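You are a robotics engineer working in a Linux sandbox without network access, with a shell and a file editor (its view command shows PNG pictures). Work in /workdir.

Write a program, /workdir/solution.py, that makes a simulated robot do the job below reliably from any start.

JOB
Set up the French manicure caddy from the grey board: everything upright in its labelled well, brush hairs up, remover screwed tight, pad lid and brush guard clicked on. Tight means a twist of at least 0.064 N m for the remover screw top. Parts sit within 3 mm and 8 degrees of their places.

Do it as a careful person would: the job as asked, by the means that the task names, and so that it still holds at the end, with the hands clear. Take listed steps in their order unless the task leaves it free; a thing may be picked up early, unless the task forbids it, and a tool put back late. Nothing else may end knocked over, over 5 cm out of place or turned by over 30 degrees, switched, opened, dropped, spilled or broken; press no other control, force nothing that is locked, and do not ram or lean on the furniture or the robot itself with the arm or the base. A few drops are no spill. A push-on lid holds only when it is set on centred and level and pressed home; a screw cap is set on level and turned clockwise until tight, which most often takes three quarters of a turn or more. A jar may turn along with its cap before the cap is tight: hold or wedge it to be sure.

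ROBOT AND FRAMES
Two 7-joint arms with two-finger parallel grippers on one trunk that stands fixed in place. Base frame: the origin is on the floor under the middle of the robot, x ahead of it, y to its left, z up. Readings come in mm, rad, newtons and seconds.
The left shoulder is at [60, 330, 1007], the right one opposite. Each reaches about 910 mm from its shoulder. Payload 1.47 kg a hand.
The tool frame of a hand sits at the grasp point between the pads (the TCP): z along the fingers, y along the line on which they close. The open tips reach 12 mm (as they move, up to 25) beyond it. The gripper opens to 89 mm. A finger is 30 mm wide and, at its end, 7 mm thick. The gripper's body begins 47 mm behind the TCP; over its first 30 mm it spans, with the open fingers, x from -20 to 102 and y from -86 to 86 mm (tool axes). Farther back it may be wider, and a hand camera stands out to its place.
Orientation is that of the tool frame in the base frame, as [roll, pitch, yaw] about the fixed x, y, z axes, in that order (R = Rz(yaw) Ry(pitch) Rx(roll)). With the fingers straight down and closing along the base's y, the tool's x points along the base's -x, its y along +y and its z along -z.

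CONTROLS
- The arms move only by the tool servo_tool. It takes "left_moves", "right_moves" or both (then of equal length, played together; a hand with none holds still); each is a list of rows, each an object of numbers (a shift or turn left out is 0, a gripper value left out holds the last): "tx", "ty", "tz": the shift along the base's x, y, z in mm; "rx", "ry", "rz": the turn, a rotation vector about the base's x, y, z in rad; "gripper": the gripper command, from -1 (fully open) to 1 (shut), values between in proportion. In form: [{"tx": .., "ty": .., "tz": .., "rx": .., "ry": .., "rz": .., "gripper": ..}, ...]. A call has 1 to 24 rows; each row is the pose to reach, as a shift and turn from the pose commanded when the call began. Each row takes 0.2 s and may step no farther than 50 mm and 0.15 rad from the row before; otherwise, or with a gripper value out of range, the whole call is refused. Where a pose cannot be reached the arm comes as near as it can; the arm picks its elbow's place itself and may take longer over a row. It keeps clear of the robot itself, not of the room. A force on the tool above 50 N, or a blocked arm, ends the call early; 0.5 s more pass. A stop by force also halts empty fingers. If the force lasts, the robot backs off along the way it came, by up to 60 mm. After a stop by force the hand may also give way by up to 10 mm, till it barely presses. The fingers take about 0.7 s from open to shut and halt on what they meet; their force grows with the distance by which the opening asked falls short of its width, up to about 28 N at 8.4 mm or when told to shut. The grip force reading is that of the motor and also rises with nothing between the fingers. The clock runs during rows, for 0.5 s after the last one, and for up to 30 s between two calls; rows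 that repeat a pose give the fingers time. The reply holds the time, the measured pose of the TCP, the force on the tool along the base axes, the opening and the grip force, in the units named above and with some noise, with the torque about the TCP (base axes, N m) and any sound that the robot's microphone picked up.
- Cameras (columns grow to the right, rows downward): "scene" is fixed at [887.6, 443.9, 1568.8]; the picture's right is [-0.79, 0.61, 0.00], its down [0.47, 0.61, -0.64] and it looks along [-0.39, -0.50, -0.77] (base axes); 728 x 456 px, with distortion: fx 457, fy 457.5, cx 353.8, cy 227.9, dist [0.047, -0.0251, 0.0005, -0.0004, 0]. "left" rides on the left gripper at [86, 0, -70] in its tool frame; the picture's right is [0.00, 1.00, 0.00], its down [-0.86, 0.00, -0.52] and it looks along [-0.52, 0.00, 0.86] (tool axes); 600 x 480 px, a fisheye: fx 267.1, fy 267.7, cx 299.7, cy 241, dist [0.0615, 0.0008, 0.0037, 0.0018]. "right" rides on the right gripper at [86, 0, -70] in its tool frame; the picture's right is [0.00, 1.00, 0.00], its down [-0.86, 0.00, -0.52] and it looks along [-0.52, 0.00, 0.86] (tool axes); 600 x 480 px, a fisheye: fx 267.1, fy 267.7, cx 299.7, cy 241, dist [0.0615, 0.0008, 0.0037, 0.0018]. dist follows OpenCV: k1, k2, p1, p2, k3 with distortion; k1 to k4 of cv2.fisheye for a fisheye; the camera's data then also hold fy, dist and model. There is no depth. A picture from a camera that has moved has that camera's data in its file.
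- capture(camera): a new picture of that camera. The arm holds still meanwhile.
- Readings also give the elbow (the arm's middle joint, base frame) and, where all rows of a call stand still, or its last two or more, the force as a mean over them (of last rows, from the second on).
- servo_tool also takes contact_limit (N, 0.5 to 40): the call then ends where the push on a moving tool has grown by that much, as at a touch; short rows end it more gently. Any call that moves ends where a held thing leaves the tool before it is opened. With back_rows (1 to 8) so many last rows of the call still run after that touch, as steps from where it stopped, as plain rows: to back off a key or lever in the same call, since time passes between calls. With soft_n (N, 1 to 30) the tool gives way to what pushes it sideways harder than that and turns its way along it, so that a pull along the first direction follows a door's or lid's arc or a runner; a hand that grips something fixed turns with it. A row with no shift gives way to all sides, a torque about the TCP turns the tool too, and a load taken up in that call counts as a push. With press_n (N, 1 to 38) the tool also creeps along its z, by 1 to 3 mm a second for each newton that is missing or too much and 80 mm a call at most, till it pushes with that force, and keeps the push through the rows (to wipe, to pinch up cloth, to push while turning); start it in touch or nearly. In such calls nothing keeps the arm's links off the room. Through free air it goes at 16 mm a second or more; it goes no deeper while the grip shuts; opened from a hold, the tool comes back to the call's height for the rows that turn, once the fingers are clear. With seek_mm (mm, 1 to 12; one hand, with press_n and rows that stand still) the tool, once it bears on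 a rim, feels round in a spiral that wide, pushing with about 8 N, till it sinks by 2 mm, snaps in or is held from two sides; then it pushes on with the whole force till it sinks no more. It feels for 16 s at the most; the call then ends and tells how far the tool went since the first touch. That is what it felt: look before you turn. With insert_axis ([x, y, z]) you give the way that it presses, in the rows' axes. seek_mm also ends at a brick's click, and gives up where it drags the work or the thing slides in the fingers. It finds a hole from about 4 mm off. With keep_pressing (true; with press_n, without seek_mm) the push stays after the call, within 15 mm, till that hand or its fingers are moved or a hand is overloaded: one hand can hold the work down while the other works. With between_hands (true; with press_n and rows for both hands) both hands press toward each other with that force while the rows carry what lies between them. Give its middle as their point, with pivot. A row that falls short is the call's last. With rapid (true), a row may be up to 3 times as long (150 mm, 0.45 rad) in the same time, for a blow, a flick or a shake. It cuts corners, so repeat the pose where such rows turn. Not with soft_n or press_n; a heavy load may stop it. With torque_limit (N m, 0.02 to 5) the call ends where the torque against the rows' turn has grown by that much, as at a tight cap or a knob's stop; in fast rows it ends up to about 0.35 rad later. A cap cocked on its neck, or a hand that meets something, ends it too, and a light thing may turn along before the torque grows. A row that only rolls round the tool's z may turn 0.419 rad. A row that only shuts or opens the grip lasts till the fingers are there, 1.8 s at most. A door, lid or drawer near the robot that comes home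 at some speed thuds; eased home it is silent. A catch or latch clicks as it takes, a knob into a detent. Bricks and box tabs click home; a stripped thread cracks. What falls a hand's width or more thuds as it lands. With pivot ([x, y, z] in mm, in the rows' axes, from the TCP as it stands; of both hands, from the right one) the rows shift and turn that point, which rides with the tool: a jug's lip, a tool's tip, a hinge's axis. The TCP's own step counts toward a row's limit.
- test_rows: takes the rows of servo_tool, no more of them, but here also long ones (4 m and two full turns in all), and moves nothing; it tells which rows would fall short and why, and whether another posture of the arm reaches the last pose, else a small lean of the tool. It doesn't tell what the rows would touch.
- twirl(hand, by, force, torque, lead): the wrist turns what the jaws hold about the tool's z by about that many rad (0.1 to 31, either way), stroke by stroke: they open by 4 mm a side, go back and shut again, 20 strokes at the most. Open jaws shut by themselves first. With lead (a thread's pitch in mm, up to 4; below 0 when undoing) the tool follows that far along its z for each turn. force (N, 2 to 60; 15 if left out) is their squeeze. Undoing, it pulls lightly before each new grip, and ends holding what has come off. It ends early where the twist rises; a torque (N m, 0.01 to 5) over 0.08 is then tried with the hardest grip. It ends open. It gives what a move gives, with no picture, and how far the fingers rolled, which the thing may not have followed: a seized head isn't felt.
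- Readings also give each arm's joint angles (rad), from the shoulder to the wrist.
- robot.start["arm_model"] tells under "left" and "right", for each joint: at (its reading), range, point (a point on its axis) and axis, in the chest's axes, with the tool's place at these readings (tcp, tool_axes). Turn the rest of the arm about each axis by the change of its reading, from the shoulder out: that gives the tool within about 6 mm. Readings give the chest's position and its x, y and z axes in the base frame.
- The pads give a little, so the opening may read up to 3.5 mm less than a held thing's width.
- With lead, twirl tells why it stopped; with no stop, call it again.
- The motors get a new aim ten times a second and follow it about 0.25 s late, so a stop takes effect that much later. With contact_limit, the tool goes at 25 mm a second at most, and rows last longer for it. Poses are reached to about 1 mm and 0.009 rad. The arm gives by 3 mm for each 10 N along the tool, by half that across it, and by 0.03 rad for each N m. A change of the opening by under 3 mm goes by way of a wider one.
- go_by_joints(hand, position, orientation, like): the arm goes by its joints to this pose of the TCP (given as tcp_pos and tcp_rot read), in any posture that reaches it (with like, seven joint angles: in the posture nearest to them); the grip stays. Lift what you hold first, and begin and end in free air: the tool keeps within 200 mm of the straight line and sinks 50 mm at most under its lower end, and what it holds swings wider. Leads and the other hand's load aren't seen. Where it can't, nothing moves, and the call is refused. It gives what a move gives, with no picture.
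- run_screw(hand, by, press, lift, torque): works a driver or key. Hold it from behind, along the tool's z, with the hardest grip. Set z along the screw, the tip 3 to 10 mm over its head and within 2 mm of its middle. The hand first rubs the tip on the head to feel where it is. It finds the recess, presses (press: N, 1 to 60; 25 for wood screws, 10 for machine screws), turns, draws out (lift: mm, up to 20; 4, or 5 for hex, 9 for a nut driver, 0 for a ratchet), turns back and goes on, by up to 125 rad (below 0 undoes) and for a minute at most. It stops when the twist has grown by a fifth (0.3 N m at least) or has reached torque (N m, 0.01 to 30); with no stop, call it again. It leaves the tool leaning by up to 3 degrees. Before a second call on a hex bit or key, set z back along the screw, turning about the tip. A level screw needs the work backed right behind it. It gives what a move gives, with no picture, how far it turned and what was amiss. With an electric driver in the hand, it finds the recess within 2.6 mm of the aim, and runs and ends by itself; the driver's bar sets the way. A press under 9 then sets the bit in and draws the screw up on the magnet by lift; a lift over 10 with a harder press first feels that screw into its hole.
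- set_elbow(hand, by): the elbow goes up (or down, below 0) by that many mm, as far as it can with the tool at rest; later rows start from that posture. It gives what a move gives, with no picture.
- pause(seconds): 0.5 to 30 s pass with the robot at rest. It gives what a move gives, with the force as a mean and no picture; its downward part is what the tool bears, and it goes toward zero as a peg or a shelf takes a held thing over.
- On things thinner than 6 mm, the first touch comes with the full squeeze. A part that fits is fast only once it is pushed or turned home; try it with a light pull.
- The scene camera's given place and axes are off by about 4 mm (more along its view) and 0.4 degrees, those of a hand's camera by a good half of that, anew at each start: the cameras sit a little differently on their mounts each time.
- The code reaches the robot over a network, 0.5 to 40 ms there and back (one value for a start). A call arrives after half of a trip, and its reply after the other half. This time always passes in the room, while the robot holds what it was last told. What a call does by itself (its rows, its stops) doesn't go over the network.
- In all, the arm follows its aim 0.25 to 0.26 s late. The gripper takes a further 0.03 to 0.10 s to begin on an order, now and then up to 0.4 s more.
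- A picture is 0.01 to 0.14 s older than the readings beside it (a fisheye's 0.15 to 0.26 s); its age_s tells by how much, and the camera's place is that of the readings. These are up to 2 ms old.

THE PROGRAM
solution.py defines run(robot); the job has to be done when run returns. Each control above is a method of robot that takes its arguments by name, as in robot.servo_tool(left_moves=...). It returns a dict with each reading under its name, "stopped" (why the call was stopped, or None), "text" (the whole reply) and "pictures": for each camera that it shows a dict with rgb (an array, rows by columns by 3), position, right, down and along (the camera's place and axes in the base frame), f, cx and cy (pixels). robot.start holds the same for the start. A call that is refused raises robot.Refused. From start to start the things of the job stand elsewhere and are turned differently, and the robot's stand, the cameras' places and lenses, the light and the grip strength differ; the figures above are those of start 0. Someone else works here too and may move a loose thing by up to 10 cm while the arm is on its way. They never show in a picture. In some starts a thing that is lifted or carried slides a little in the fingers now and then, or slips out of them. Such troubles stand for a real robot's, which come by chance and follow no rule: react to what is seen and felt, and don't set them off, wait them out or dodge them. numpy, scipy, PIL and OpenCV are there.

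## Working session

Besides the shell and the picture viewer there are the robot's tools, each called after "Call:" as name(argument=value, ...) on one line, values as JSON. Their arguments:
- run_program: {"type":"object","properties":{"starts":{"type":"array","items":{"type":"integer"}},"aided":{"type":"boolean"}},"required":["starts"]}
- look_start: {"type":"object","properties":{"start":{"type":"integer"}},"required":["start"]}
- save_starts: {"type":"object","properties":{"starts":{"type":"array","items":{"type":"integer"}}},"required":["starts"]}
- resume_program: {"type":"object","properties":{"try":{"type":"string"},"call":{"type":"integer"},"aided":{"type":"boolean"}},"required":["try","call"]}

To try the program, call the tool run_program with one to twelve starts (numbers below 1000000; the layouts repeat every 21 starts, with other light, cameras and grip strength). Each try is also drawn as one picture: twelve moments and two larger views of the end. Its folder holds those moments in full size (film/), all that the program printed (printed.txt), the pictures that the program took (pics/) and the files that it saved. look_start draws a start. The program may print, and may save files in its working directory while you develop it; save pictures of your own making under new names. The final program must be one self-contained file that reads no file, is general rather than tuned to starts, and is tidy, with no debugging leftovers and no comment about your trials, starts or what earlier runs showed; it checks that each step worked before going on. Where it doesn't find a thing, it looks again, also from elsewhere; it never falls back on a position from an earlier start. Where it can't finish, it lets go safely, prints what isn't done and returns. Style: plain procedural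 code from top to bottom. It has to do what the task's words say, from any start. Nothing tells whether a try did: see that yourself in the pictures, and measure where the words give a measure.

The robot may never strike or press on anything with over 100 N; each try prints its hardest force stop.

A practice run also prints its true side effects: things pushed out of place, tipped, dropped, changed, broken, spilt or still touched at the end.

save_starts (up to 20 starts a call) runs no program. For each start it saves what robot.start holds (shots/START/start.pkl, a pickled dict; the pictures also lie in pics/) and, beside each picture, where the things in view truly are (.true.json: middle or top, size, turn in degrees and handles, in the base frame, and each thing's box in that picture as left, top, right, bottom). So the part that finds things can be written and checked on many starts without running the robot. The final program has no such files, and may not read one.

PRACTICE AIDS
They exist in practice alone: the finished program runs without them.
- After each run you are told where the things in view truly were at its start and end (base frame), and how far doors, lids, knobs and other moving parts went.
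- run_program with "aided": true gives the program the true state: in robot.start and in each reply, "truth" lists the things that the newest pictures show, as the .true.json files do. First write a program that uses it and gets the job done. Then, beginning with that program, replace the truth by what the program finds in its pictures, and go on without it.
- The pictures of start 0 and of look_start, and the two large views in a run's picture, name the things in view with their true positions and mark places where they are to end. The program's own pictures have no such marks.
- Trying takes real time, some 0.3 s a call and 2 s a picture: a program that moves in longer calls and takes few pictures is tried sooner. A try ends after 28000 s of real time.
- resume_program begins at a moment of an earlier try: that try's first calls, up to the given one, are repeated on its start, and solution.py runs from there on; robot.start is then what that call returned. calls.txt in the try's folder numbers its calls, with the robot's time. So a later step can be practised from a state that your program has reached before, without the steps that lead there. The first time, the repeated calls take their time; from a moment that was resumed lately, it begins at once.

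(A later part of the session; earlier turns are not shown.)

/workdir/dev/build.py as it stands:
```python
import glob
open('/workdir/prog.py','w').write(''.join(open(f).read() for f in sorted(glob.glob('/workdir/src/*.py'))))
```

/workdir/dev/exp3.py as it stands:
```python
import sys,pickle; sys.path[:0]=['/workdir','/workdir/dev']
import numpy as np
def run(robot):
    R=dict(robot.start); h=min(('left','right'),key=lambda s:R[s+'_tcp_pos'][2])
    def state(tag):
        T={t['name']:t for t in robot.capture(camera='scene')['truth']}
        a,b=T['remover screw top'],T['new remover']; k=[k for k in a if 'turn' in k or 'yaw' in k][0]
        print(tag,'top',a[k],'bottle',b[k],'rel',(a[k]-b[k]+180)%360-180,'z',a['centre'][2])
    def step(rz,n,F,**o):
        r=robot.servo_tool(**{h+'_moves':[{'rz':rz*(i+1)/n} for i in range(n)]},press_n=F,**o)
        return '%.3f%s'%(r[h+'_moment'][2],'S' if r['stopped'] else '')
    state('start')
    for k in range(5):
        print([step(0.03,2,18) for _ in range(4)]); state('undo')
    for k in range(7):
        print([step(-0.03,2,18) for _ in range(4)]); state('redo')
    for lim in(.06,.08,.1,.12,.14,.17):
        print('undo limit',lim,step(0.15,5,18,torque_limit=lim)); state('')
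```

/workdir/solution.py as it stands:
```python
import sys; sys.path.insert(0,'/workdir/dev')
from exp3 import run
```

```bash
cd /workdir && python3 dev/build.py && python3 dev/lint.py prog.py; cp prog.py solution.py && wc -l solution.py && python3 -c "import ast;ast.parse(open('solution.py').read())" && ls runs | tail -20
```

```text
S attrs used once: []
no docstring: ['run']
1837 solution.py
016_start69
016_start70
016_start71
016_start72
017_start63
017_start65
017_start66
017_start67
017_start68
017_start73
018_start74
018_start75
018_start76
018_start77
018_start78
018_start79
018_start80
018_start81
019_start76
020_start74
```

```bash
cd /workdir && sed -n 1,480p solution.py
```

```text
"""Sets up the French manicure caddy with two arms and their hand cameras.

Lengths are in mm, angles in rad. Every part is a solid of revolution; its place is
(foot, axis): the middle of its underside and the direction from there to its top.
"""
from contextlib import contextmanager
from functools import cache
from itertools import product
from types import SimpleNamespace

import cv2
import numpy as np
from scipy import ndimage
from scipy.spatial import cKDTree
from scipy.spatial.transform import Rotation

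UP = np.array([0.0, 0.0, 1.0])
HANDS = ("left", "right")
SIDE = {"left": 1, "right": -1}
OTHER = {"left": "right", "right": "left"}
SHOULDER = {"left": np.array([60.0, 330.0, 1007.0]), "right": np.array([60.0, -330.0, 1007.0])}
MAST = np.linspace([-105, 0, 740], [-105, 0, 1500], 20)
FINGERS_DOWN = np.diag([1.0, -1.0, -1.0])
CAMERA_AT = np.array([86.0, 0.0, -70.0])
CAMERA_AXES = np.array([[0, 1, 0], [-0.8562, 0, -0.5166], [-0.5166, 0, 0.8562]]).T
FULLY_OPEN = 89.0
MAP_LOW, MAP_HIGH, MAP_STEP = np.array([100.0, -800.0]), np.array([1100.0, 800.0]), 2.0
MARGINS = (2, 4, 8, 12)

# The caddy's frame has its origin in the middle of the top face, x away from the robot.
CADDY_HALF = np.array([67.8, 134.6])
BOARD_MIDDLE, BOARD_HALF = np.array([-47.0, 0.0]), np.array([120.0, 320.0])
BOARD_Z, TABLE_Z = -30.0, -36.0
WORK_LOW, WORK_HIGH = np.array([-205.0, -520.0, -33.0]), np.array([110.0, 520.0, 60.0])

# Where the left camera looks from, the right one opposite: x, y and tilt.
FIRST_EYES = [(20, 150, 0.15), (20, 290, 0.15), (20, 430, 0.15),
              (-150, 400, 0.545), (-150, 260, 0.545), (-150, 120, 0.545)]
SECOND_EYES = [(90, 40, 0.3), (90, 210, 0.3), (90, 370, 0.3), (-40, 520, 0.4),
               (-70, 340, 0.4), (-70, 190, 0.4), (-200, 40, 0.545), (-50, 20, 0.545)]
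CADDY_EYES = [(-120, 90, 0.545), (70, 170, 0.3)]

# The board's brush rests and peg: x, y, half sizes and top.
FIXTURES = [(-128, 251.5, 11, 4, -14), (-128, 166.5, 11, 4, -14), (-122, 0, 4, 4, -18)]

# Wells: x, y, depth, outer radius of the printed ring.
WELLS = {
    "base coat": (43.0, 99.0, 16.0, 18.6),
    "pink polish": (43.0, 33.0, 16.0, 18.6),
    "white polish": (43.0, -33.0, 16.0, 18.6),
    "top coat": (43.0, -99.0, 16.0, 18.6),
    "remover": (-26.0, 100.0, 16.0, 25.0),
    "dip cup": (-26.0, 33.0, 8.5, 18.15),
    "brush": (-26.0, -25.0, 24.0, 7.5),
    "pad tub": (-24.0, -93.0, 16.0, 32.0),
}

# Closures: what they go on, their foot's height on it, and how far above that they first touch.
CLOSURES = {
    "screw top": ("remover", 84.0, 6.0),
    "pad lid": ("pad tub", 44.0, 1.5),
    "brush guard": ("brush", 117.0, 1.5),
}
TIGHT, THREAD_PITCH = 0.064, 3.0

# The parts are set up stage by stage, the far row of wells first.
STAGES = [("base coat", "pink polish", "white polish", "top coat"), ("remover", "dip cup", "pad tub"),
          ("brush",), ("screw top",), ("pad lid",), ("brush guard",)]

# A part is taken home, or stood or laid on a free spot: the extra cost, and how far above that it may be let go.
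DETOURS = {"home": (0, 0), "stand": (3, 4), "lie": (8, 9)}

# Where each part is gripped: the height above its foot, and its width there. The first grip is
# the usual one, the others are for a part that has fallen over.
GRIPS = dict.fromkeys(STAGES[0], [(54, 17), (15, 26)]) | {
    "remover": [(62, 42), (36, 42)],
    "dip cup": [(24, 32), (2, 28)],
    "pad tub": [(42, 56), (10, 56)],
    "brush": [(75, 7), (40, 7), (132, 6), (12, 7)],
    "screw top": [(15, 26), (2, 26)],
    "pad lid": [(24.5, 15), (2, 58)],
    "brush guard": [(35, 12), (11, 12)],
}


def polish_profile(fill, cap):
    return [(5, 0, fill), (5, 13.1, fill), (30, 13, fill), (35.7, 8.9, cap), (69, 7, cap), (69, 0, None)]


# Outlines from foot to top: height, radius, and the colour from there to the next corner.
PROFILES = {
    "remover": [(0, 0, "sky"), (0, 19.3, "sky"), (3.5, 21, "label"), (69, 21, "sky"), (77.5, 17.4, "sky"),
                (85, 8.8, "sky"), (97.7, 8.9, None), (97.7, 0, None)],
    "pad lid": [(0, 0, "mint"), (0, 28.9, "mint"), (11.5, 28.9, "mint"), (11.5, 7.5, "mint"),
                (23.5, 7.5, "mint"), (23.5, 0, None)],
    "pad tub": [(0, 0, "white"), (0, 26.5, "white"), (2.2, 28, "white"), (43, 28, "white"),
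                (44.3, 27, "white"), (51.6, 26, "white"), (51.6, 0, None)],
    "pink polish": polish_profile("rose", "magenta"),
    "top coat": polish_profile("lilac", "black"),
    "base coat": polish_profile("cream", "ochre"),
    "white polish": polish_profile("white", "white"),
    "brush": [(0, 0, "lacquer"), (0, 3.4, "lacquer"), (111.5, 3.5, "mirror"), (113.5, 3.6, "mirror"),
              (115, 4.9, "mirror"), (117, 3.3, "mirror"), (141, 2.7, "black"), (148, 2, "black"), (153, 0, None)],
    "screw top": [(0, 0, None), (0, 13, "teal"), (17.3, 12.9, "teal"), (17.3, 0, None)],
    "dip cup": [(0.5, 0, "frost"), (0.5, 13.1, "frost"), (25.2, 16, "frost"), (25.2, 0, None)],
    "brush guard": [(0, 0, None), (0, 6, "mirror"), (46, 5.7, "gold"), (46, 0, None)],
}

# Colours: means and spreads of brightness, redness and blueness, the board being zero.
COLOURS = {
    "amber": ((-0.45, 0.55, -0.82), (0.22, 0.12, 0.07)),
    "black": ((-1.35, 0.10, -0.12), (0.45, 0.15, 0.14)),
    "copper": ((-0.16, 0.44, -0.53), (0.20, 0.06, 0.08)),
    "cream": ((0.00, 0.16, -0.23), (0.38, 0.055, 0.075)),
    "frost": ((0.23, 0.03, -0.05), (0.16, 0.035, 0.035)),
    "gold": ((-0.30, 0.25, -0.56), (0.40, 0.08, 0.17)),
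    "lilac": ((0.10, 0.06, 0.00), (0.38, 0.05, 0.04)),
    "magenta": ((0.00, 0.83, 0.20), (0.32, 0.20, 0.08)),
    "maroon": ((-1.27, 0.45, -0.20), (0.45, 0.15, 0.08)),
    "mint": ((0.25, -0.24, -0.12), (0.30, 0.07, 0.04)),
    "ochre": ((-0.10, 0.35, -0.57), (0.30, 0.065, 0.13)),
    "rose": ((0.03, 0.40, -0.04), (0.40, 0.10, 0.055)),
    "sky": ((0.12, -0.19, -0.02), (0.33, 0.06, 0.035)),
    "teal": ((-0.30, -0.70, 0.02), (0.45, 0.23, 0.06)),
    "white": ((0.35, 0.05, -0.065), (0.33, 0.04, 0.04)),
}
MIXED = {"label": ("sky", "sky", "white", "teal"), "mirror": ("gold", "gold", "amber", "copper"),
         "lacquer": ("black", "black", "maroon")}
HUE_LOW, HUE_STEP, HUE_BINS = np.array([-2.0, -1.2, -1.0]), np.array([0.14, 0.03, 0.03]), (21, 84, 48)

# Parts with one open end: a radius on their end faces, and how uneven in shade the open one is within it.
HOLLOW = {"screw top": (11.0, 0.1), "brush guard": (4.2, 0.16)}

# The height of the point on each part's axis by whose colour it is first sought.
TELLTALE = {"remover": (60, "sky"), "pad lid": (8, "mint"), "pad tub": (35, "white"),
            "pink polish": (52, "magenta"), "top coat": (22, "lilac"), "base coat": (22, "cream"),
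            "white polish": (26, "white"), "brush": (128, "gold"), "screw top": (9, "teal"),
            "dip cup": (13, "frost"), "brush guard": (25, "mirror")}

# What is known about the robot and the room; run() sets it up.
S = SimpleNamespace()


class Trouble(Exception):
    """A step did not work."""


@contextmanager
def reported():
    """Prints what goes wrong in a block, and lets the program go on after it."""
    try:
        yield
    except Exception as error:
        print(f"{type(error).__name__}: {error}")


# ---------------------------------------------------------------- geometry

def unit(v):
    return v / np.maximum(np.linalg.norm(v, axis=-1, keepdims=True), 1e-9)


def turn(vector):
    return Rotation.from_rotvec(vector).as_matrix()


def wrap(angle):
    return (angle + np.pi) % (2 * np.pi) - np.pi


def heading(angle):
    return np.stack([np.cos(angle), np.sin(angle), np.zeros_like(angle)], -1)


def grid(*ranges):
    return np.stack(np.meshgrid(*ranges, indexing="ij"), -1)


def from_caddy(points, caddy=None):
    caddy = S.caddy if caddy is None else caddy
    return np.asarray(points, float) @ turn(caddy[3] * UP).T + caddy[:3]


def to_caddy(points):
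    return (points - S.caddy[:3]) @ turn(S.caddy[3] * UP)


def finger_reach(width):
    """How far the fingertips stand beyond the TCP at this opening."""
    return np.sqrt(55.0 ** 2 - (35.46 - (FULLY_OPEN - width) / 2) ** 2) - 30.0


def gripper_boxes(width):
    """The gripper as boxes (x, y and z ranges) in the tool frame; the camera comes last."""
    tip, half = finger_reach(width), width / 2
    boxes = []
    for x, inner, outer, back, front in [(15, half, half + 7.5, tip - 9, tip),
                                         (15, half, half + 14, tip - 40, tip - 9),
                                         (15, half + 4, half + 30, tip - 60, tip - 40),
                                         (18, 15, max(half + 43, 64), -80, tip - 60)]:
        boxes += [(-x, x, inner, outer, back, front), (-x, x, -outer, -inner, back, front)]
    return boxes + [(-22, 22, -52, 52, -110, -49), (-36, 36, -55, 55, -160, -105),
                    (-62, -20, -18, 18, -120, -76), (-46, 46, -46, 46, -290, -150),
                    (20, 102, -14, 14, -120, -72), (68, 102, -20, 20, -95, -47)]


def box_points(box, spacing):
    """Points on the faces of a box."""
    ranges = [np.linspace(a, b, int(np.ceil((b - a) / spacing)) + 1) for a, b in np.reshape(box, (3, 2))]
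    points = grid(*ranges)
    on_face = np.ones(points.shape[:3], bool)
    on_face[1:-1, 1:-1, 1:-1] = False
    return points[on_face]


# ---------------------------------------------------------------- pictures

def mount_camera(view, error):
    """Sets the camera's place from the tool's pose and the error of its mount."""
    position, rotation = view.tool
    view.eye = position + rotation @ (CAMERA_AT + error[:3])
    view.axes = rotation @ turn(error[3:] / 1000) @ CAMERA_AXES


def project(view, points):
    """Fisheye projection of points in the base frame to pixels."""
    local = (points - view.eye) @ view.axes
    radius = np.hypot(local[..., 0], local[..., 1]) + 1e-9
    angle = np.arctan2(radius, local[..., 2])
    square, k = angle * angle, view.dist
    scale = angle * (1 + square * (k[0] + square * (k[1] + square * (k[2] + square * k[3])))) / radius
    return local[..., :2] * scale[..., None] * view.focal + view.centre


def sample(image, pixels):
    """Interpolated values of an image at pixels of any shape; zero outside of it."""
    flat = pixels.reshape(-1, 2).astype(np.float32)
    padded = np.resize(flat, (len(flat) // 1024 + 1, 1024, 2)) if len(flat) else np.zeros((1, 1024, 2), np.float32)
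    values = np.float32(cv2.remap(image, padded, None, cv2.INTER_LINEAR))
    return values.reshape((-1,) + image.shape[2:])[:len(flat)].reshape(pixels.shape[:-1] + image.shape[2:])


def make_view(picture, hand, tools, widths):
    """A picture with its camera and a mask of the pixels that no gripper hides."""
    view = SimpleNamespace(hand=hand, tool=tools[hand], image=np.ascontiguousarray(picture["rgb"], np.uint8),
                           focal=np.array([picture["f"], picture["fy"]]), dist=picture["dist"],
                           centre=np.array([picture["cx"], picture["cy"]]))
    mount_camera(view, S.mount[hand])
    rows, columns = np.indices(view.image.shape[:2])
    free = (np.hypot(columns - view.centre[0], rows - view.centre[1]) < 1.2 * view.focal[0]).astype(np.uint8)
    free[:3], free[-3:], free[:, :3], free[:, -3:] = 0, 0, 0, 0
    for side in HANDS:
        position, rotation = tools[side]
        for box in gripper_boxes(widths[side])[:9 if side == hand else None]:
            points = position + box_points(box, 25) @ rotation.T
            points = points[unit(points - view.eye) @ view.axes[:, 2] > 0]
            if len(points) > 2:
                cv2.fillConvexPoly(free, cv2.convexHull(np.int32(project(view, points))), 0)
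    view.free = cv2.erode(free, np.ones((5, 5), np.uint8))
    return view


def shows(view, points):
    """Which points are in a view's picture, and not behind a gripper."""
    return sample(view.free, project(view, points)) > 0


def find_edges(view, points, tangents, outward, reach, known=None):
    """Looks across a modelled outline for edges, within reach pixels of it.

    With known, only edges count where the picture turns away from that colour on the way
    outward. Returns the edges' pixels, the outline's normals and the edges' contrast.
    """
    pixels = project(view, points)
    along = unit(project(view, points + 0.2 * tangents) - pixels)
    normal = along[:, ::-1] * [1, -1]
    normal *= np.sign(((project(view, points + 0.2 * outward) - pixels) * normal).sum(1) + 1e-12)[:, None]
    steps = np.arange(-reach - 1, reach + 1.01, 0.5)
    crossing = pixels[:, None] + normal[:, None] * steps[:, None]
    colours = sum(sample(view.image, crossing + shift * along[:, None]) for shift in (-1, 0, 1)) / 3
    if known is None:
        slope = np.linalg.norm(colours[:, 2:] - colours[:, :-2], axis=2)
    else:
        apart = np.linalg.norm(colours - known, axis=2)
        slope = apart[:, 2:] - apart[:, :-2]
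    slope = slope / (np.linalg.norm(colours[:, 1:-1], axis=2).mean(1, keepdims=True) + 60)
    before, here, after = slope[:, :-2], slope[:, 1:-1], slope[:, 2:]
    steps = steps[2:-2]
    merit = np.where((here >= before) & (here > after) & (here > 0), here, 0)
    best = np.argmax(np.sqrt(merit) * np.exp(-0.7 * (steps / reach) ** 2), axis=1)
    index = np.arange(len(points)), best
    bend = np.maximum(2 * here[index] - before[index] - after[index], 1e-6)
    offset = steps[best] + np.clip(0.25 * (after[index] - before[index]) / bend, -0.25, 0.25)
    found = pixels + normal * offset[:, None]
    return found, normal, merit[index] * sample(view.free, found)


def fit_edges(start, spread, observe, reaches):
    """Fits parameters so that an outline lies on the pictures' edges.

    observe(x, reach) gives a function from parameters to pixels, and what find_edges gives.
    spread tells how far each parameter is expected to lie from start. Returns the
    parameters and the share of the outline that lies on an edge.
    """
    x, support = np.array(start, float), 0.0
    stiffness = 1 / np.square(spread)
    nudges = np.diag(np.minimum(spread, 1) * 1e-3)
    for reach in reaches:
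        predict, found, normal, contrast = observe(x, reach)
        if len(found) < 8:
            return x, 0.0
        pixels = predict(x)
        miss = ((pixels - found) * normal).sum(1)
        slopes = np.stack([((predict(x + n) - pixels) * normal).sum(1) / n.sum() for n in nudges], 1)
        trust = np.clip(contrast / 0.04, 0, 1) ** 2
        step = np.zeros_like(x)
        for scale in (0.6, 0.35, 0.2, 0.2):
            weight = trust / (1 + ((miss + slopes @ step) / (scale * reach)) ** 2) ** 2
            weighted = slopes.T * weight
            step = -np.linalg.solve(weighted @ slopes + np.diag(stiffness), weighted @ miss + stiffness * (x - start))
        x = x + step
        support = np.mean(trust * np.exp(-((miss + slopes @ step) / 0.9) ** 2))
    return x, support


# ---------------------------------------------------------------- the caddy

def caddy_outline():
    """Points, tangents and the way out of the pink, for the top's rim and the printed rings."""
    rows = []
    for x, y, _, radius in WELLS.values():
        angles = np.linspace(0, 2 * np.pi, int(radius * 1.2) + 6, endpoint=False)
        rows += [(np.array([x, y, 0]) + radius * way, np.cross(UP, way), -way) for way in heading(angles)]
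    for way in heading(np.arange(4) * np.pi / 2):
        along = np.cross(UP, way)
        depth, half = abs(way[:2] @ CADDY_HALF), abs(along[:2] @ CADDY_HALF)
        rows += [(depth * way + at * along, along, way) for at in np.arange(4 - half, half - 3, 8)]
    return [np.array(column) for column in zip(*rows)]


def caddy_picture(places):
    """How the caddy on its board looks from above, at points in its frame."""
    picture = np.full(places.shape[:2] + (3,), (135, 88, 25), np.float32)
    picture[(np.abs(places - BOARD_MIDDLE) < BOARD_HALF).all(-1)] = (95, 98, 100)
    picture[(np.abs(places) < CADDY_HALF).all(-1)] = (200, 160, 150)
    for x, y, _, radius in WELLS.values():
        picture[np.linalg.norm(places - (x, y), axis=-1) < radius - 1] = (125, 92, 85)
    return picture


def spot_caddy(view):
    """The rough place and turn of the caddy in a picture, and how well it matches (up to 1)."""
    best = (None, 0.0)
    span = np.arange(-152, 153, 4.0)
    xs, ys = np.arange(150, 1050, 4.0), np.arange(-550, 550, 4.0)
    for height in np.arange(736, 870, 20):
        pixels = project(view, grid(xs, ys, [height])[:, :, 0])
        above = np.log(sample(view.image, pixels) + 20)
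        for yaw in np.arange(-0.8, 0.81, 0.08):
            places = grid(span[14:-14], span) @ turn(yaw * UP)[:2, :2]
            match = cv2.matchTemplate(above, np.log(caddy_picture(places) + 20), cv2.TM_CCOEFF_NORMED)
            i, j = np.unravel_index(match.argmax(), match.shape)
            if match[i, j] > best[1]:
                best = (np.array([xs[i] - span[14], ys[j] - span[0], height, yaw]), match[i, j])
    return best


def caddy_edges(view, caddy, reach):
    """The points of the caddy's outline that this view shows, and the edges found near them."""
    points, tangents, outward = caddy_outline()
    world, rotation = from_caddy(points, caddy), turn(caddy[3] * UP)
    seen = shows(view, world) & (unit(view.eye - world)[:, 2] > 0.3)
    seen &= ~hidden(view.eye, world, S.places)
    if reach > 4:
        seen &= (np.abs(points[:, :2]) > CADDY_HALF - 1).any(1)
    if not seen.any():
        return points[seen], np.zeros((0, 2)), np.zeros((0, 2)), np.zeros(0)
    tangents, outward = tangents[seen] @ rotation.T, outward[seen] @ rotation.T
    pink = np.median(sample(view.image, project(view, world[seen] - 4 * outward)), axis=0)
    return (points[seen],) + find_edges(view, world[seen], tangents, outward, reach, pink)


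def fit_caddy(views, spread, reaches, mount_spread=None):
    """Refines the caddy's place and, with mount_spread, the cameras' mounts. Returns the support."""
    def mounted(x):
        if mount_spread is not None:
            for view in views:
                mount_camera(view, x[4:].reshape(2, 6)[HANDS.index(view.hand)])

    def observe(x, reach):
        mounted(x)
        points, found, normal, contrast = zip(*[caddy_edges(view, x[:4], reach) for view in views])

        def predict(y):
            mounted(y)
            return np.concatenate([project(view, from_caddy(p, y[:4])) for view, p in zip(views, points)])
        return predict, np.concatenate(found), np.concatenate(normal), np.concatenate(contrast)

    start = S.caddy
    if mount_spread is not None:
        start = np.concatenate([start] + [S.mount[hand] for hand in HANDS])
        spread = np.concatenate([spread, mount_spread, mount_spread])
    x, support = fit_edges(start, spread, observe, reaches)
    if support > 0.3:
        S.caddy = x[:4]
        if mount_spread is not None:
            S.mount = dict(zip(HANDS, x[4:].reshape(2, 6)))
    mounted(np.concatenate([S.caddy] + [S.mount[hand] for hand in HANDS]))
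    return support


# ---------------------------------------------------------------- the parts

def corners(name):
    return np.array([corner[:2] for corner in PROFILES[name]], float)


def length(name):
    return PROFILES[name][-1][0]


def middle_of(name):
    foot, axis = S.places[name]
    return foot + axis * length(name) / 2


def others_than(name):
    return {other: place for other, place in S.places.items() if other != name}


def across(axis):
    """Two directions square to an axis (or to each of many) and to each other."""
    first = unit(np.cross(axis, np.where(np.abs(axis[..., 2:]) < 0.7, UP, [1.0, 0.0, 0.0])))
    return first, np.cross(axis, first)


def inside(name, place, points, margin):
    """Which points lie in a part that is grown by margin."""
    heights, radii = corners(name)[1:-1].T
    offset = points - place[0]
    height = offset @ place[1]
    radius = np.sqrt(np.maximum((offset * offset).sum(-1) - height * height, 0))
    return ((height > heights[0] - margin) & (height < length(name) + margin)
            & (radius < np.interp(height, heights, radii) + margin))


def hidden(eye, points, places, margin=2.0):
    """Which points the parts at these places hide from an eye."""
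    result = np.zeros(len(points), bool)
    rays = unit(eye - points)
    for name, (foot, axis) in places.items():
        size = np.hypot(length(name) / 2, corners(name)[:, 1].max()) + 2
        middle = foot + axis * length(name) / 2 - points
        nearest = (middle * rays).sum(1)
        close = (middle * middle).sum(1) - nearest ** 2 < size ** 2
        steps = np.maximum(nearest[close, None] + np.arange(-size, size, 2), 1.0)
        on_rays = points[close, None] + steps[..., None] * rays[close, None]
        result[close] |= inside(name, (foot, axis), on_rays, margin).any(1)
    return result


def part_outline(name, place, eye):
    """The edges of a part that an eye sees: points, tangents and outward directions."""
    foot, axis = place
    shape, colours = corners(name), [corner[2] for corner in PROFILES[name]]
    eye_height = (eye - foot) @ axis
    eye_radius = np.linalg.norm(eye - foot - eye_height * axis) + 1e-6
    front = unit(eye - foot - eye_height * axis + 1e-6 * across(axis)[0])
    side = np.cross(axis, front)
    runs = np.diff(shape, axis=0)
    normals = unit(runs[:, ::-1] * [-1, 1])
    rows = []

    def facing(k, angles):
        return (normals[k, 0] * (eye_height - shape[k, 0])
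                + normals[k, 1] * (eye_radius * np.cos(angles) - shape[k, 1])) > 0

    for k, (height, radius) in enumerate(shape[:-1]):
        if runs[k, 0] > 2.5:
            cosine = (radius - normals[k, 0] / normals[k, 1] * (eye_height - height)) / eye_radius
```

Call:
run_program(starts=[100,101,102])

```text
start 100: the program ran to its end; ended at 876 s after 612 calls; force stops 0; side effects: none; picture: runs/021_start100/film.png
truly, at the start (base frame, mm): new white polish middle [449.0, 433.0, 794.0], turned -23.0 degrees; new top coat middle [480.0, 232.0, 800.0], turned 136.0 degrees; new base coat middle [545.0, 434.0, 774.0], turned 173.0 degrees; new pink polish middle [467.0, 303.0, 800.0], turned -46.0 degrees; new remover middle [459.0, -157.0, 815.0], turned 75.0 degrees; dip cup middle [366.0, 221.0, 773.0], turned -104.0 degrees; pad tub middle [558.0, -329.0, 786.0], turned 176.0 degrees; filbert brush middle [420.0, 245.0, 781.0], turned 2.0 degrees; remover screw top middle [398.0, -70.0, 775.0], turned 54.0 degrees; pad tub lid middle [412.0, -334.0, 772.0], turned 103.0 degrees; brush guard middle [359.0, -133.0, 783.0], turned 4.0 degrees; caddy block middle [547.0, 50.0, 781.0], turned -90.0 degrees; grey work board middle [500.0, 50.0, 771.0], turned -90.0 degrees; practice nail with the gold peg middle [695.0, 187.0, 784.0], turned -85.0 degrees; practice nail with the black peg middle [695.0, 231.0, 784.0], turned -85.0 degrees; practice nail with the white peg middle [695.0, 275.0, 784.0], turned -90.0 degrees
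truly, at the end (base frame, mm): new white polish middle [590.0, 16.0, 814.0], turned -62.0 degrees; new top coat middle [589.0, -49.0, 814.0], turned 106.0 degrees; new base coat middle [591.0, 148.0, 814.0], turned 89.0 degrees; new pink polish middle [591.0, 83.0, 814.0], turned -66.0 degrees; new remover middle [521.0, 150.0, 829.0], turned 98.0 degrees; dip cup middle [521.0, 83.0, 800.0], turned -134.0 degrees; pad tub middle [523.0, -42.0, 806.0], turned -155.0 degrees; filbert brush middle [521.0, 25.0, 848.0], turned 8.0 degrees; remover screw top middle [521.0, 150.0, 873.0], turned 78.0 degrees; pad tub lid middle [523.0, -42.0, 836.0], turned 142.0 degrees; brush guard middle [521.0, 25.0, 912.0], turned 36.0 degrees; emery board middle [652.0, -380.0, 766.0], turned -89.0 degrees; emery board middle [677.0, -383.0, 766.0], turned -91.0 degrees; sanding bit middle [675.0, 505.0, 771.0], turned to -0.0 degrees (shut 0.0, open 360.0); practice nail with the green peg middle [695.0, 363.0, 784.0], turned -97.0 degrees
truly, parts that move: left table drawer slides from 0 (shut) to 300 (open) mm: 0 at the start, 0 to 0 on the way, 0 at the end; right table drawer slides from 0 (shut) to 300 (open) mm: 0 at the start, 0 to 0 on the way, 0 at the end; clean-up brush bristles turns from -65 (shut) to 65 (open) degrees: 0 at the start, 0 to 0 on the way, 0 at the end; sanding bit turns from 0 (shut) to 360 (open) degrees: -0 at the start, -0 to -0 on the way, -0 at the end; electric nail file switch turns from -12 (shut) to 12 (open) degrees: -12 at the start, -12 to -12 on the way, -12 at the end
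pink polish: left hand, to its place
white polish: left hand, to its place
top coat: left hand, to its place
base coat: left hand, to its place
remover: left hand, to its place
dip cup: left hand, to its place
pad tub: right hand, to its place
brush: left hand, to its place
Trouble: the brush did not go in
brush: left hand, to its place
Trouble: the brush is not where it was put
screw top: left hand, to its place
pad lid: right hand, to its place
brush guard: left hand, to its place
The caddy is set up.

start 101: the program ran to its end; ended at 717 s after 523 calls; force stops 0; side effects: none; picture: runs/021_start101/film.png
truly, at the start (base frame, mm): new white polish middle [671.0, 270.0, 800.0], turned 129.0 degrees; new top coat middle [532.0, -66.0, 800.0], turned 8.0 degrees; new base coat middle [533.0, 435.0, 794.0], turned 92.0 degrees; new pink polish middle [524.0, 93.0, 800.0], turned -97.0 degrees; new remover middle [687.0, -215.0, 815.0], turned 178.0 degrees; dip cup middle [466.0, -98.0, 773.0], turned -8.0 degrees; pad tub middle [602.0, -316.0, 786.0], turned -33.0 degrees; filbert brush middle [519.0, 245.0, 781.0], turned 2.0 degrees; remover screw top middle [498.0, 38.0, 775.0], turned -88.0 degrees; pad tub lid middle [540.0, -140.0, 778.0], turned -90.0 degrees; brush guard middle [529.0, -337.0, 783.0], turned -147.0 degrees; grey work board middle [600.0, 50.0, 771.0], turned -90.0 degrees; caddy block middle [647.0, 50.0, 781.0], turned -90.0 degrees
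truly, at the end (base frame, mm): new white polish middle [690.0, 17.0, 814.0], turned 108.0 degrees; new top coat middle [689.0, -49.0, 814.0], turned -2.0 degrees; new base coat middle [690.0, 150.0, 814.0], turned 61.0 degrees; new pink polish middle [690.0, 82.0, 814.0], turned -87.0 degrees; new remover middle [622.0, 151.0, 829.0], turned -164.0 degrees; dip cup middle [621.0, 84.0, 800.0], turned -11.0 degrees; pad tub middle [623.0, -42.0, 806.0], turned -4.0 degrees; filbert brush middle [621.0, 25.0, 848.0], turned -29.0 degrees; remover screw top middle [622.0, 151.0, 873.0], turned -140.0 degrees; pad tub lid middle [623.0, -42.0, 836.0], turned -70.0 degrees; brush guard middle [621.0, 25.0, 912.0], turned -128.0 degrees
truly, parts that move: clean-up brush bristles turns from -65 (shut) to 65 (open) degrees: 0 at the start, 0 to 0 on the way, 0 at the end; sanding bit turns from 0 (shut) to 360 (open) degrees: -0 at the start, -0 to -0 on the way, -0 at the end; electric nail file switch turns from -12 (shut) to 12 (open) degrees: -12 at the start, -12 to -12 on the way, -12 at the end
base coat: left hand, to its place
pink polish: left hand, to its place
white polish: left hand, to its place
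top coat: right hand, to its place
remover: right hand, to its place
dip cup: left hand, to its place
pad tub: right hand, to its place
brush: left hand, to its place
screw top: left hand, to its place
pad lid: right hand, to its place
brush guard: right hand, to its place
The caddy is set up.

start 102: the program ran to its end; ended at 724 s after 503 calls; force stops 0; side effects: none; picture: runs/021_start102/film.png
truly, at the start (base frame, mm): new white polish middle [571.0, 86.0, 800.0], turned 84.0 degrees; new top coat middle [462.0, 279.0, 774.0], turned -1.0 degrees; new base coat middle [509.0, 127.0, 800.0], turned 20.0 degrees; new pink polish middle [365.0, 63.0, 794.0], turned -50.0 degrees; new remover middle [439.0, -381.0, 815.0], turned -164.0 degrees; dip cup middle [519.0, 278.0, 773.0], turned -107.0 degrees; pad tub middle [422.0, -496.0, 786.0], turned -70.0 degrees; filbert brush middle [419.0, 95.0, 781.0], turned 2.0 degrees; remover screw top middle [388.0, -95.0, 775.0], turned 141.0 degrees; pad tub lid middle [418.0, -304.0, 778.0], turned -165.0 degrees; brush guard middle [414.0, -206.0, 789.0], turned -150.0 degrees; caddy block middle [547.0, -100.0, 781.0], turned -90.0 degrees; grey work board middle [500.0, -100.0, 771.0], turned -90.0 degrees; practice nail with the gold peg middle [695.0, 37.0, 784.0], turned -85.0 degrees; practice nail with the black peg middle [695.0, 81.0, 784.0], turned -85.0 degrees; practice nail with the white peg middle [695.0, 125.0, 784.0], turned -90.0 degrees
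truly, at the end (base frame, mm): new white polish middle [590.0, -134.0, 814.0], turned 64.0 degrees; new top coat middle [590.0, -200.0, 814.0], turned -47.0 degrees; new base coat middle [589.0, -1.0, 814.0], turned 10.0 degrees; new pink polish middle [591.0, -67.0, 814.0], turned -70.0 degrees; new remover middle [521.0, 0.0, 829.0], turned -120.0 degrees; dip cup middle [522.0, -67.0, 800.0], turned -148.0 degrees; pad tub middle [523.0, -194.0, 806.0], turned -31.0 degrees; filbert brush middle [521.0, -125.0, 848.0], turned 22.0 degrees; remover screw top middle [521.0, 0.0, 873.0], turned 156.0 degrees; pad tub lid middle [523.0, -194.0, 836.0], turned -125.0 degrees; brush guard middle [521.0, -125.0, 912.0], turned -146.0 degrees; electric nail file switch middle [675.0, 465.0, 785.0], turned to -12.0 degrees (shut -12.0, open 12.0); emery board middle [652.0, -530.0, 766.0], turned -89.0 degrees; electric nail file middle [675.0, 434.0, 771.0], turned -90.0 degrees; sanding bit middle [675.0, 355.0, 771.0], turned to -0.0 degrees (shut 0.0, open 360.0)
truly, parts that move: sanding bit turns from 0 (shut) to 360 (open) degrees: -0 at the start, -0 to -0 on the way, -0 at the end; left table drawer slides from 0 (shut) to 300 (open) mm: 0 at the start, 0 to 0 on the way, 0 at the end; electric nail file switch turns from -12 (shut) to 12 (open) degrees: -12 at the start, -12 to -12 on the way, -12 at the end; clean-up brush bristles turns from -65 (shut) to 65 (open) degrees: 0 at the start, 0 to 0 on the way, 0 at the end
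base coat: left hand, to its place
pink polish: right hand, to its place
white polish: right hand, to its place
top coat: left hand, to its place
remover: right hand, to its place
dip cup: left hand, to its place
pad tub: right hand, to its place
brush: right hand, to its place
screw top: right hand, to its place
pad lid: right hand, to its place
brush guard: right hand, to its place
The caddy is set up.
```

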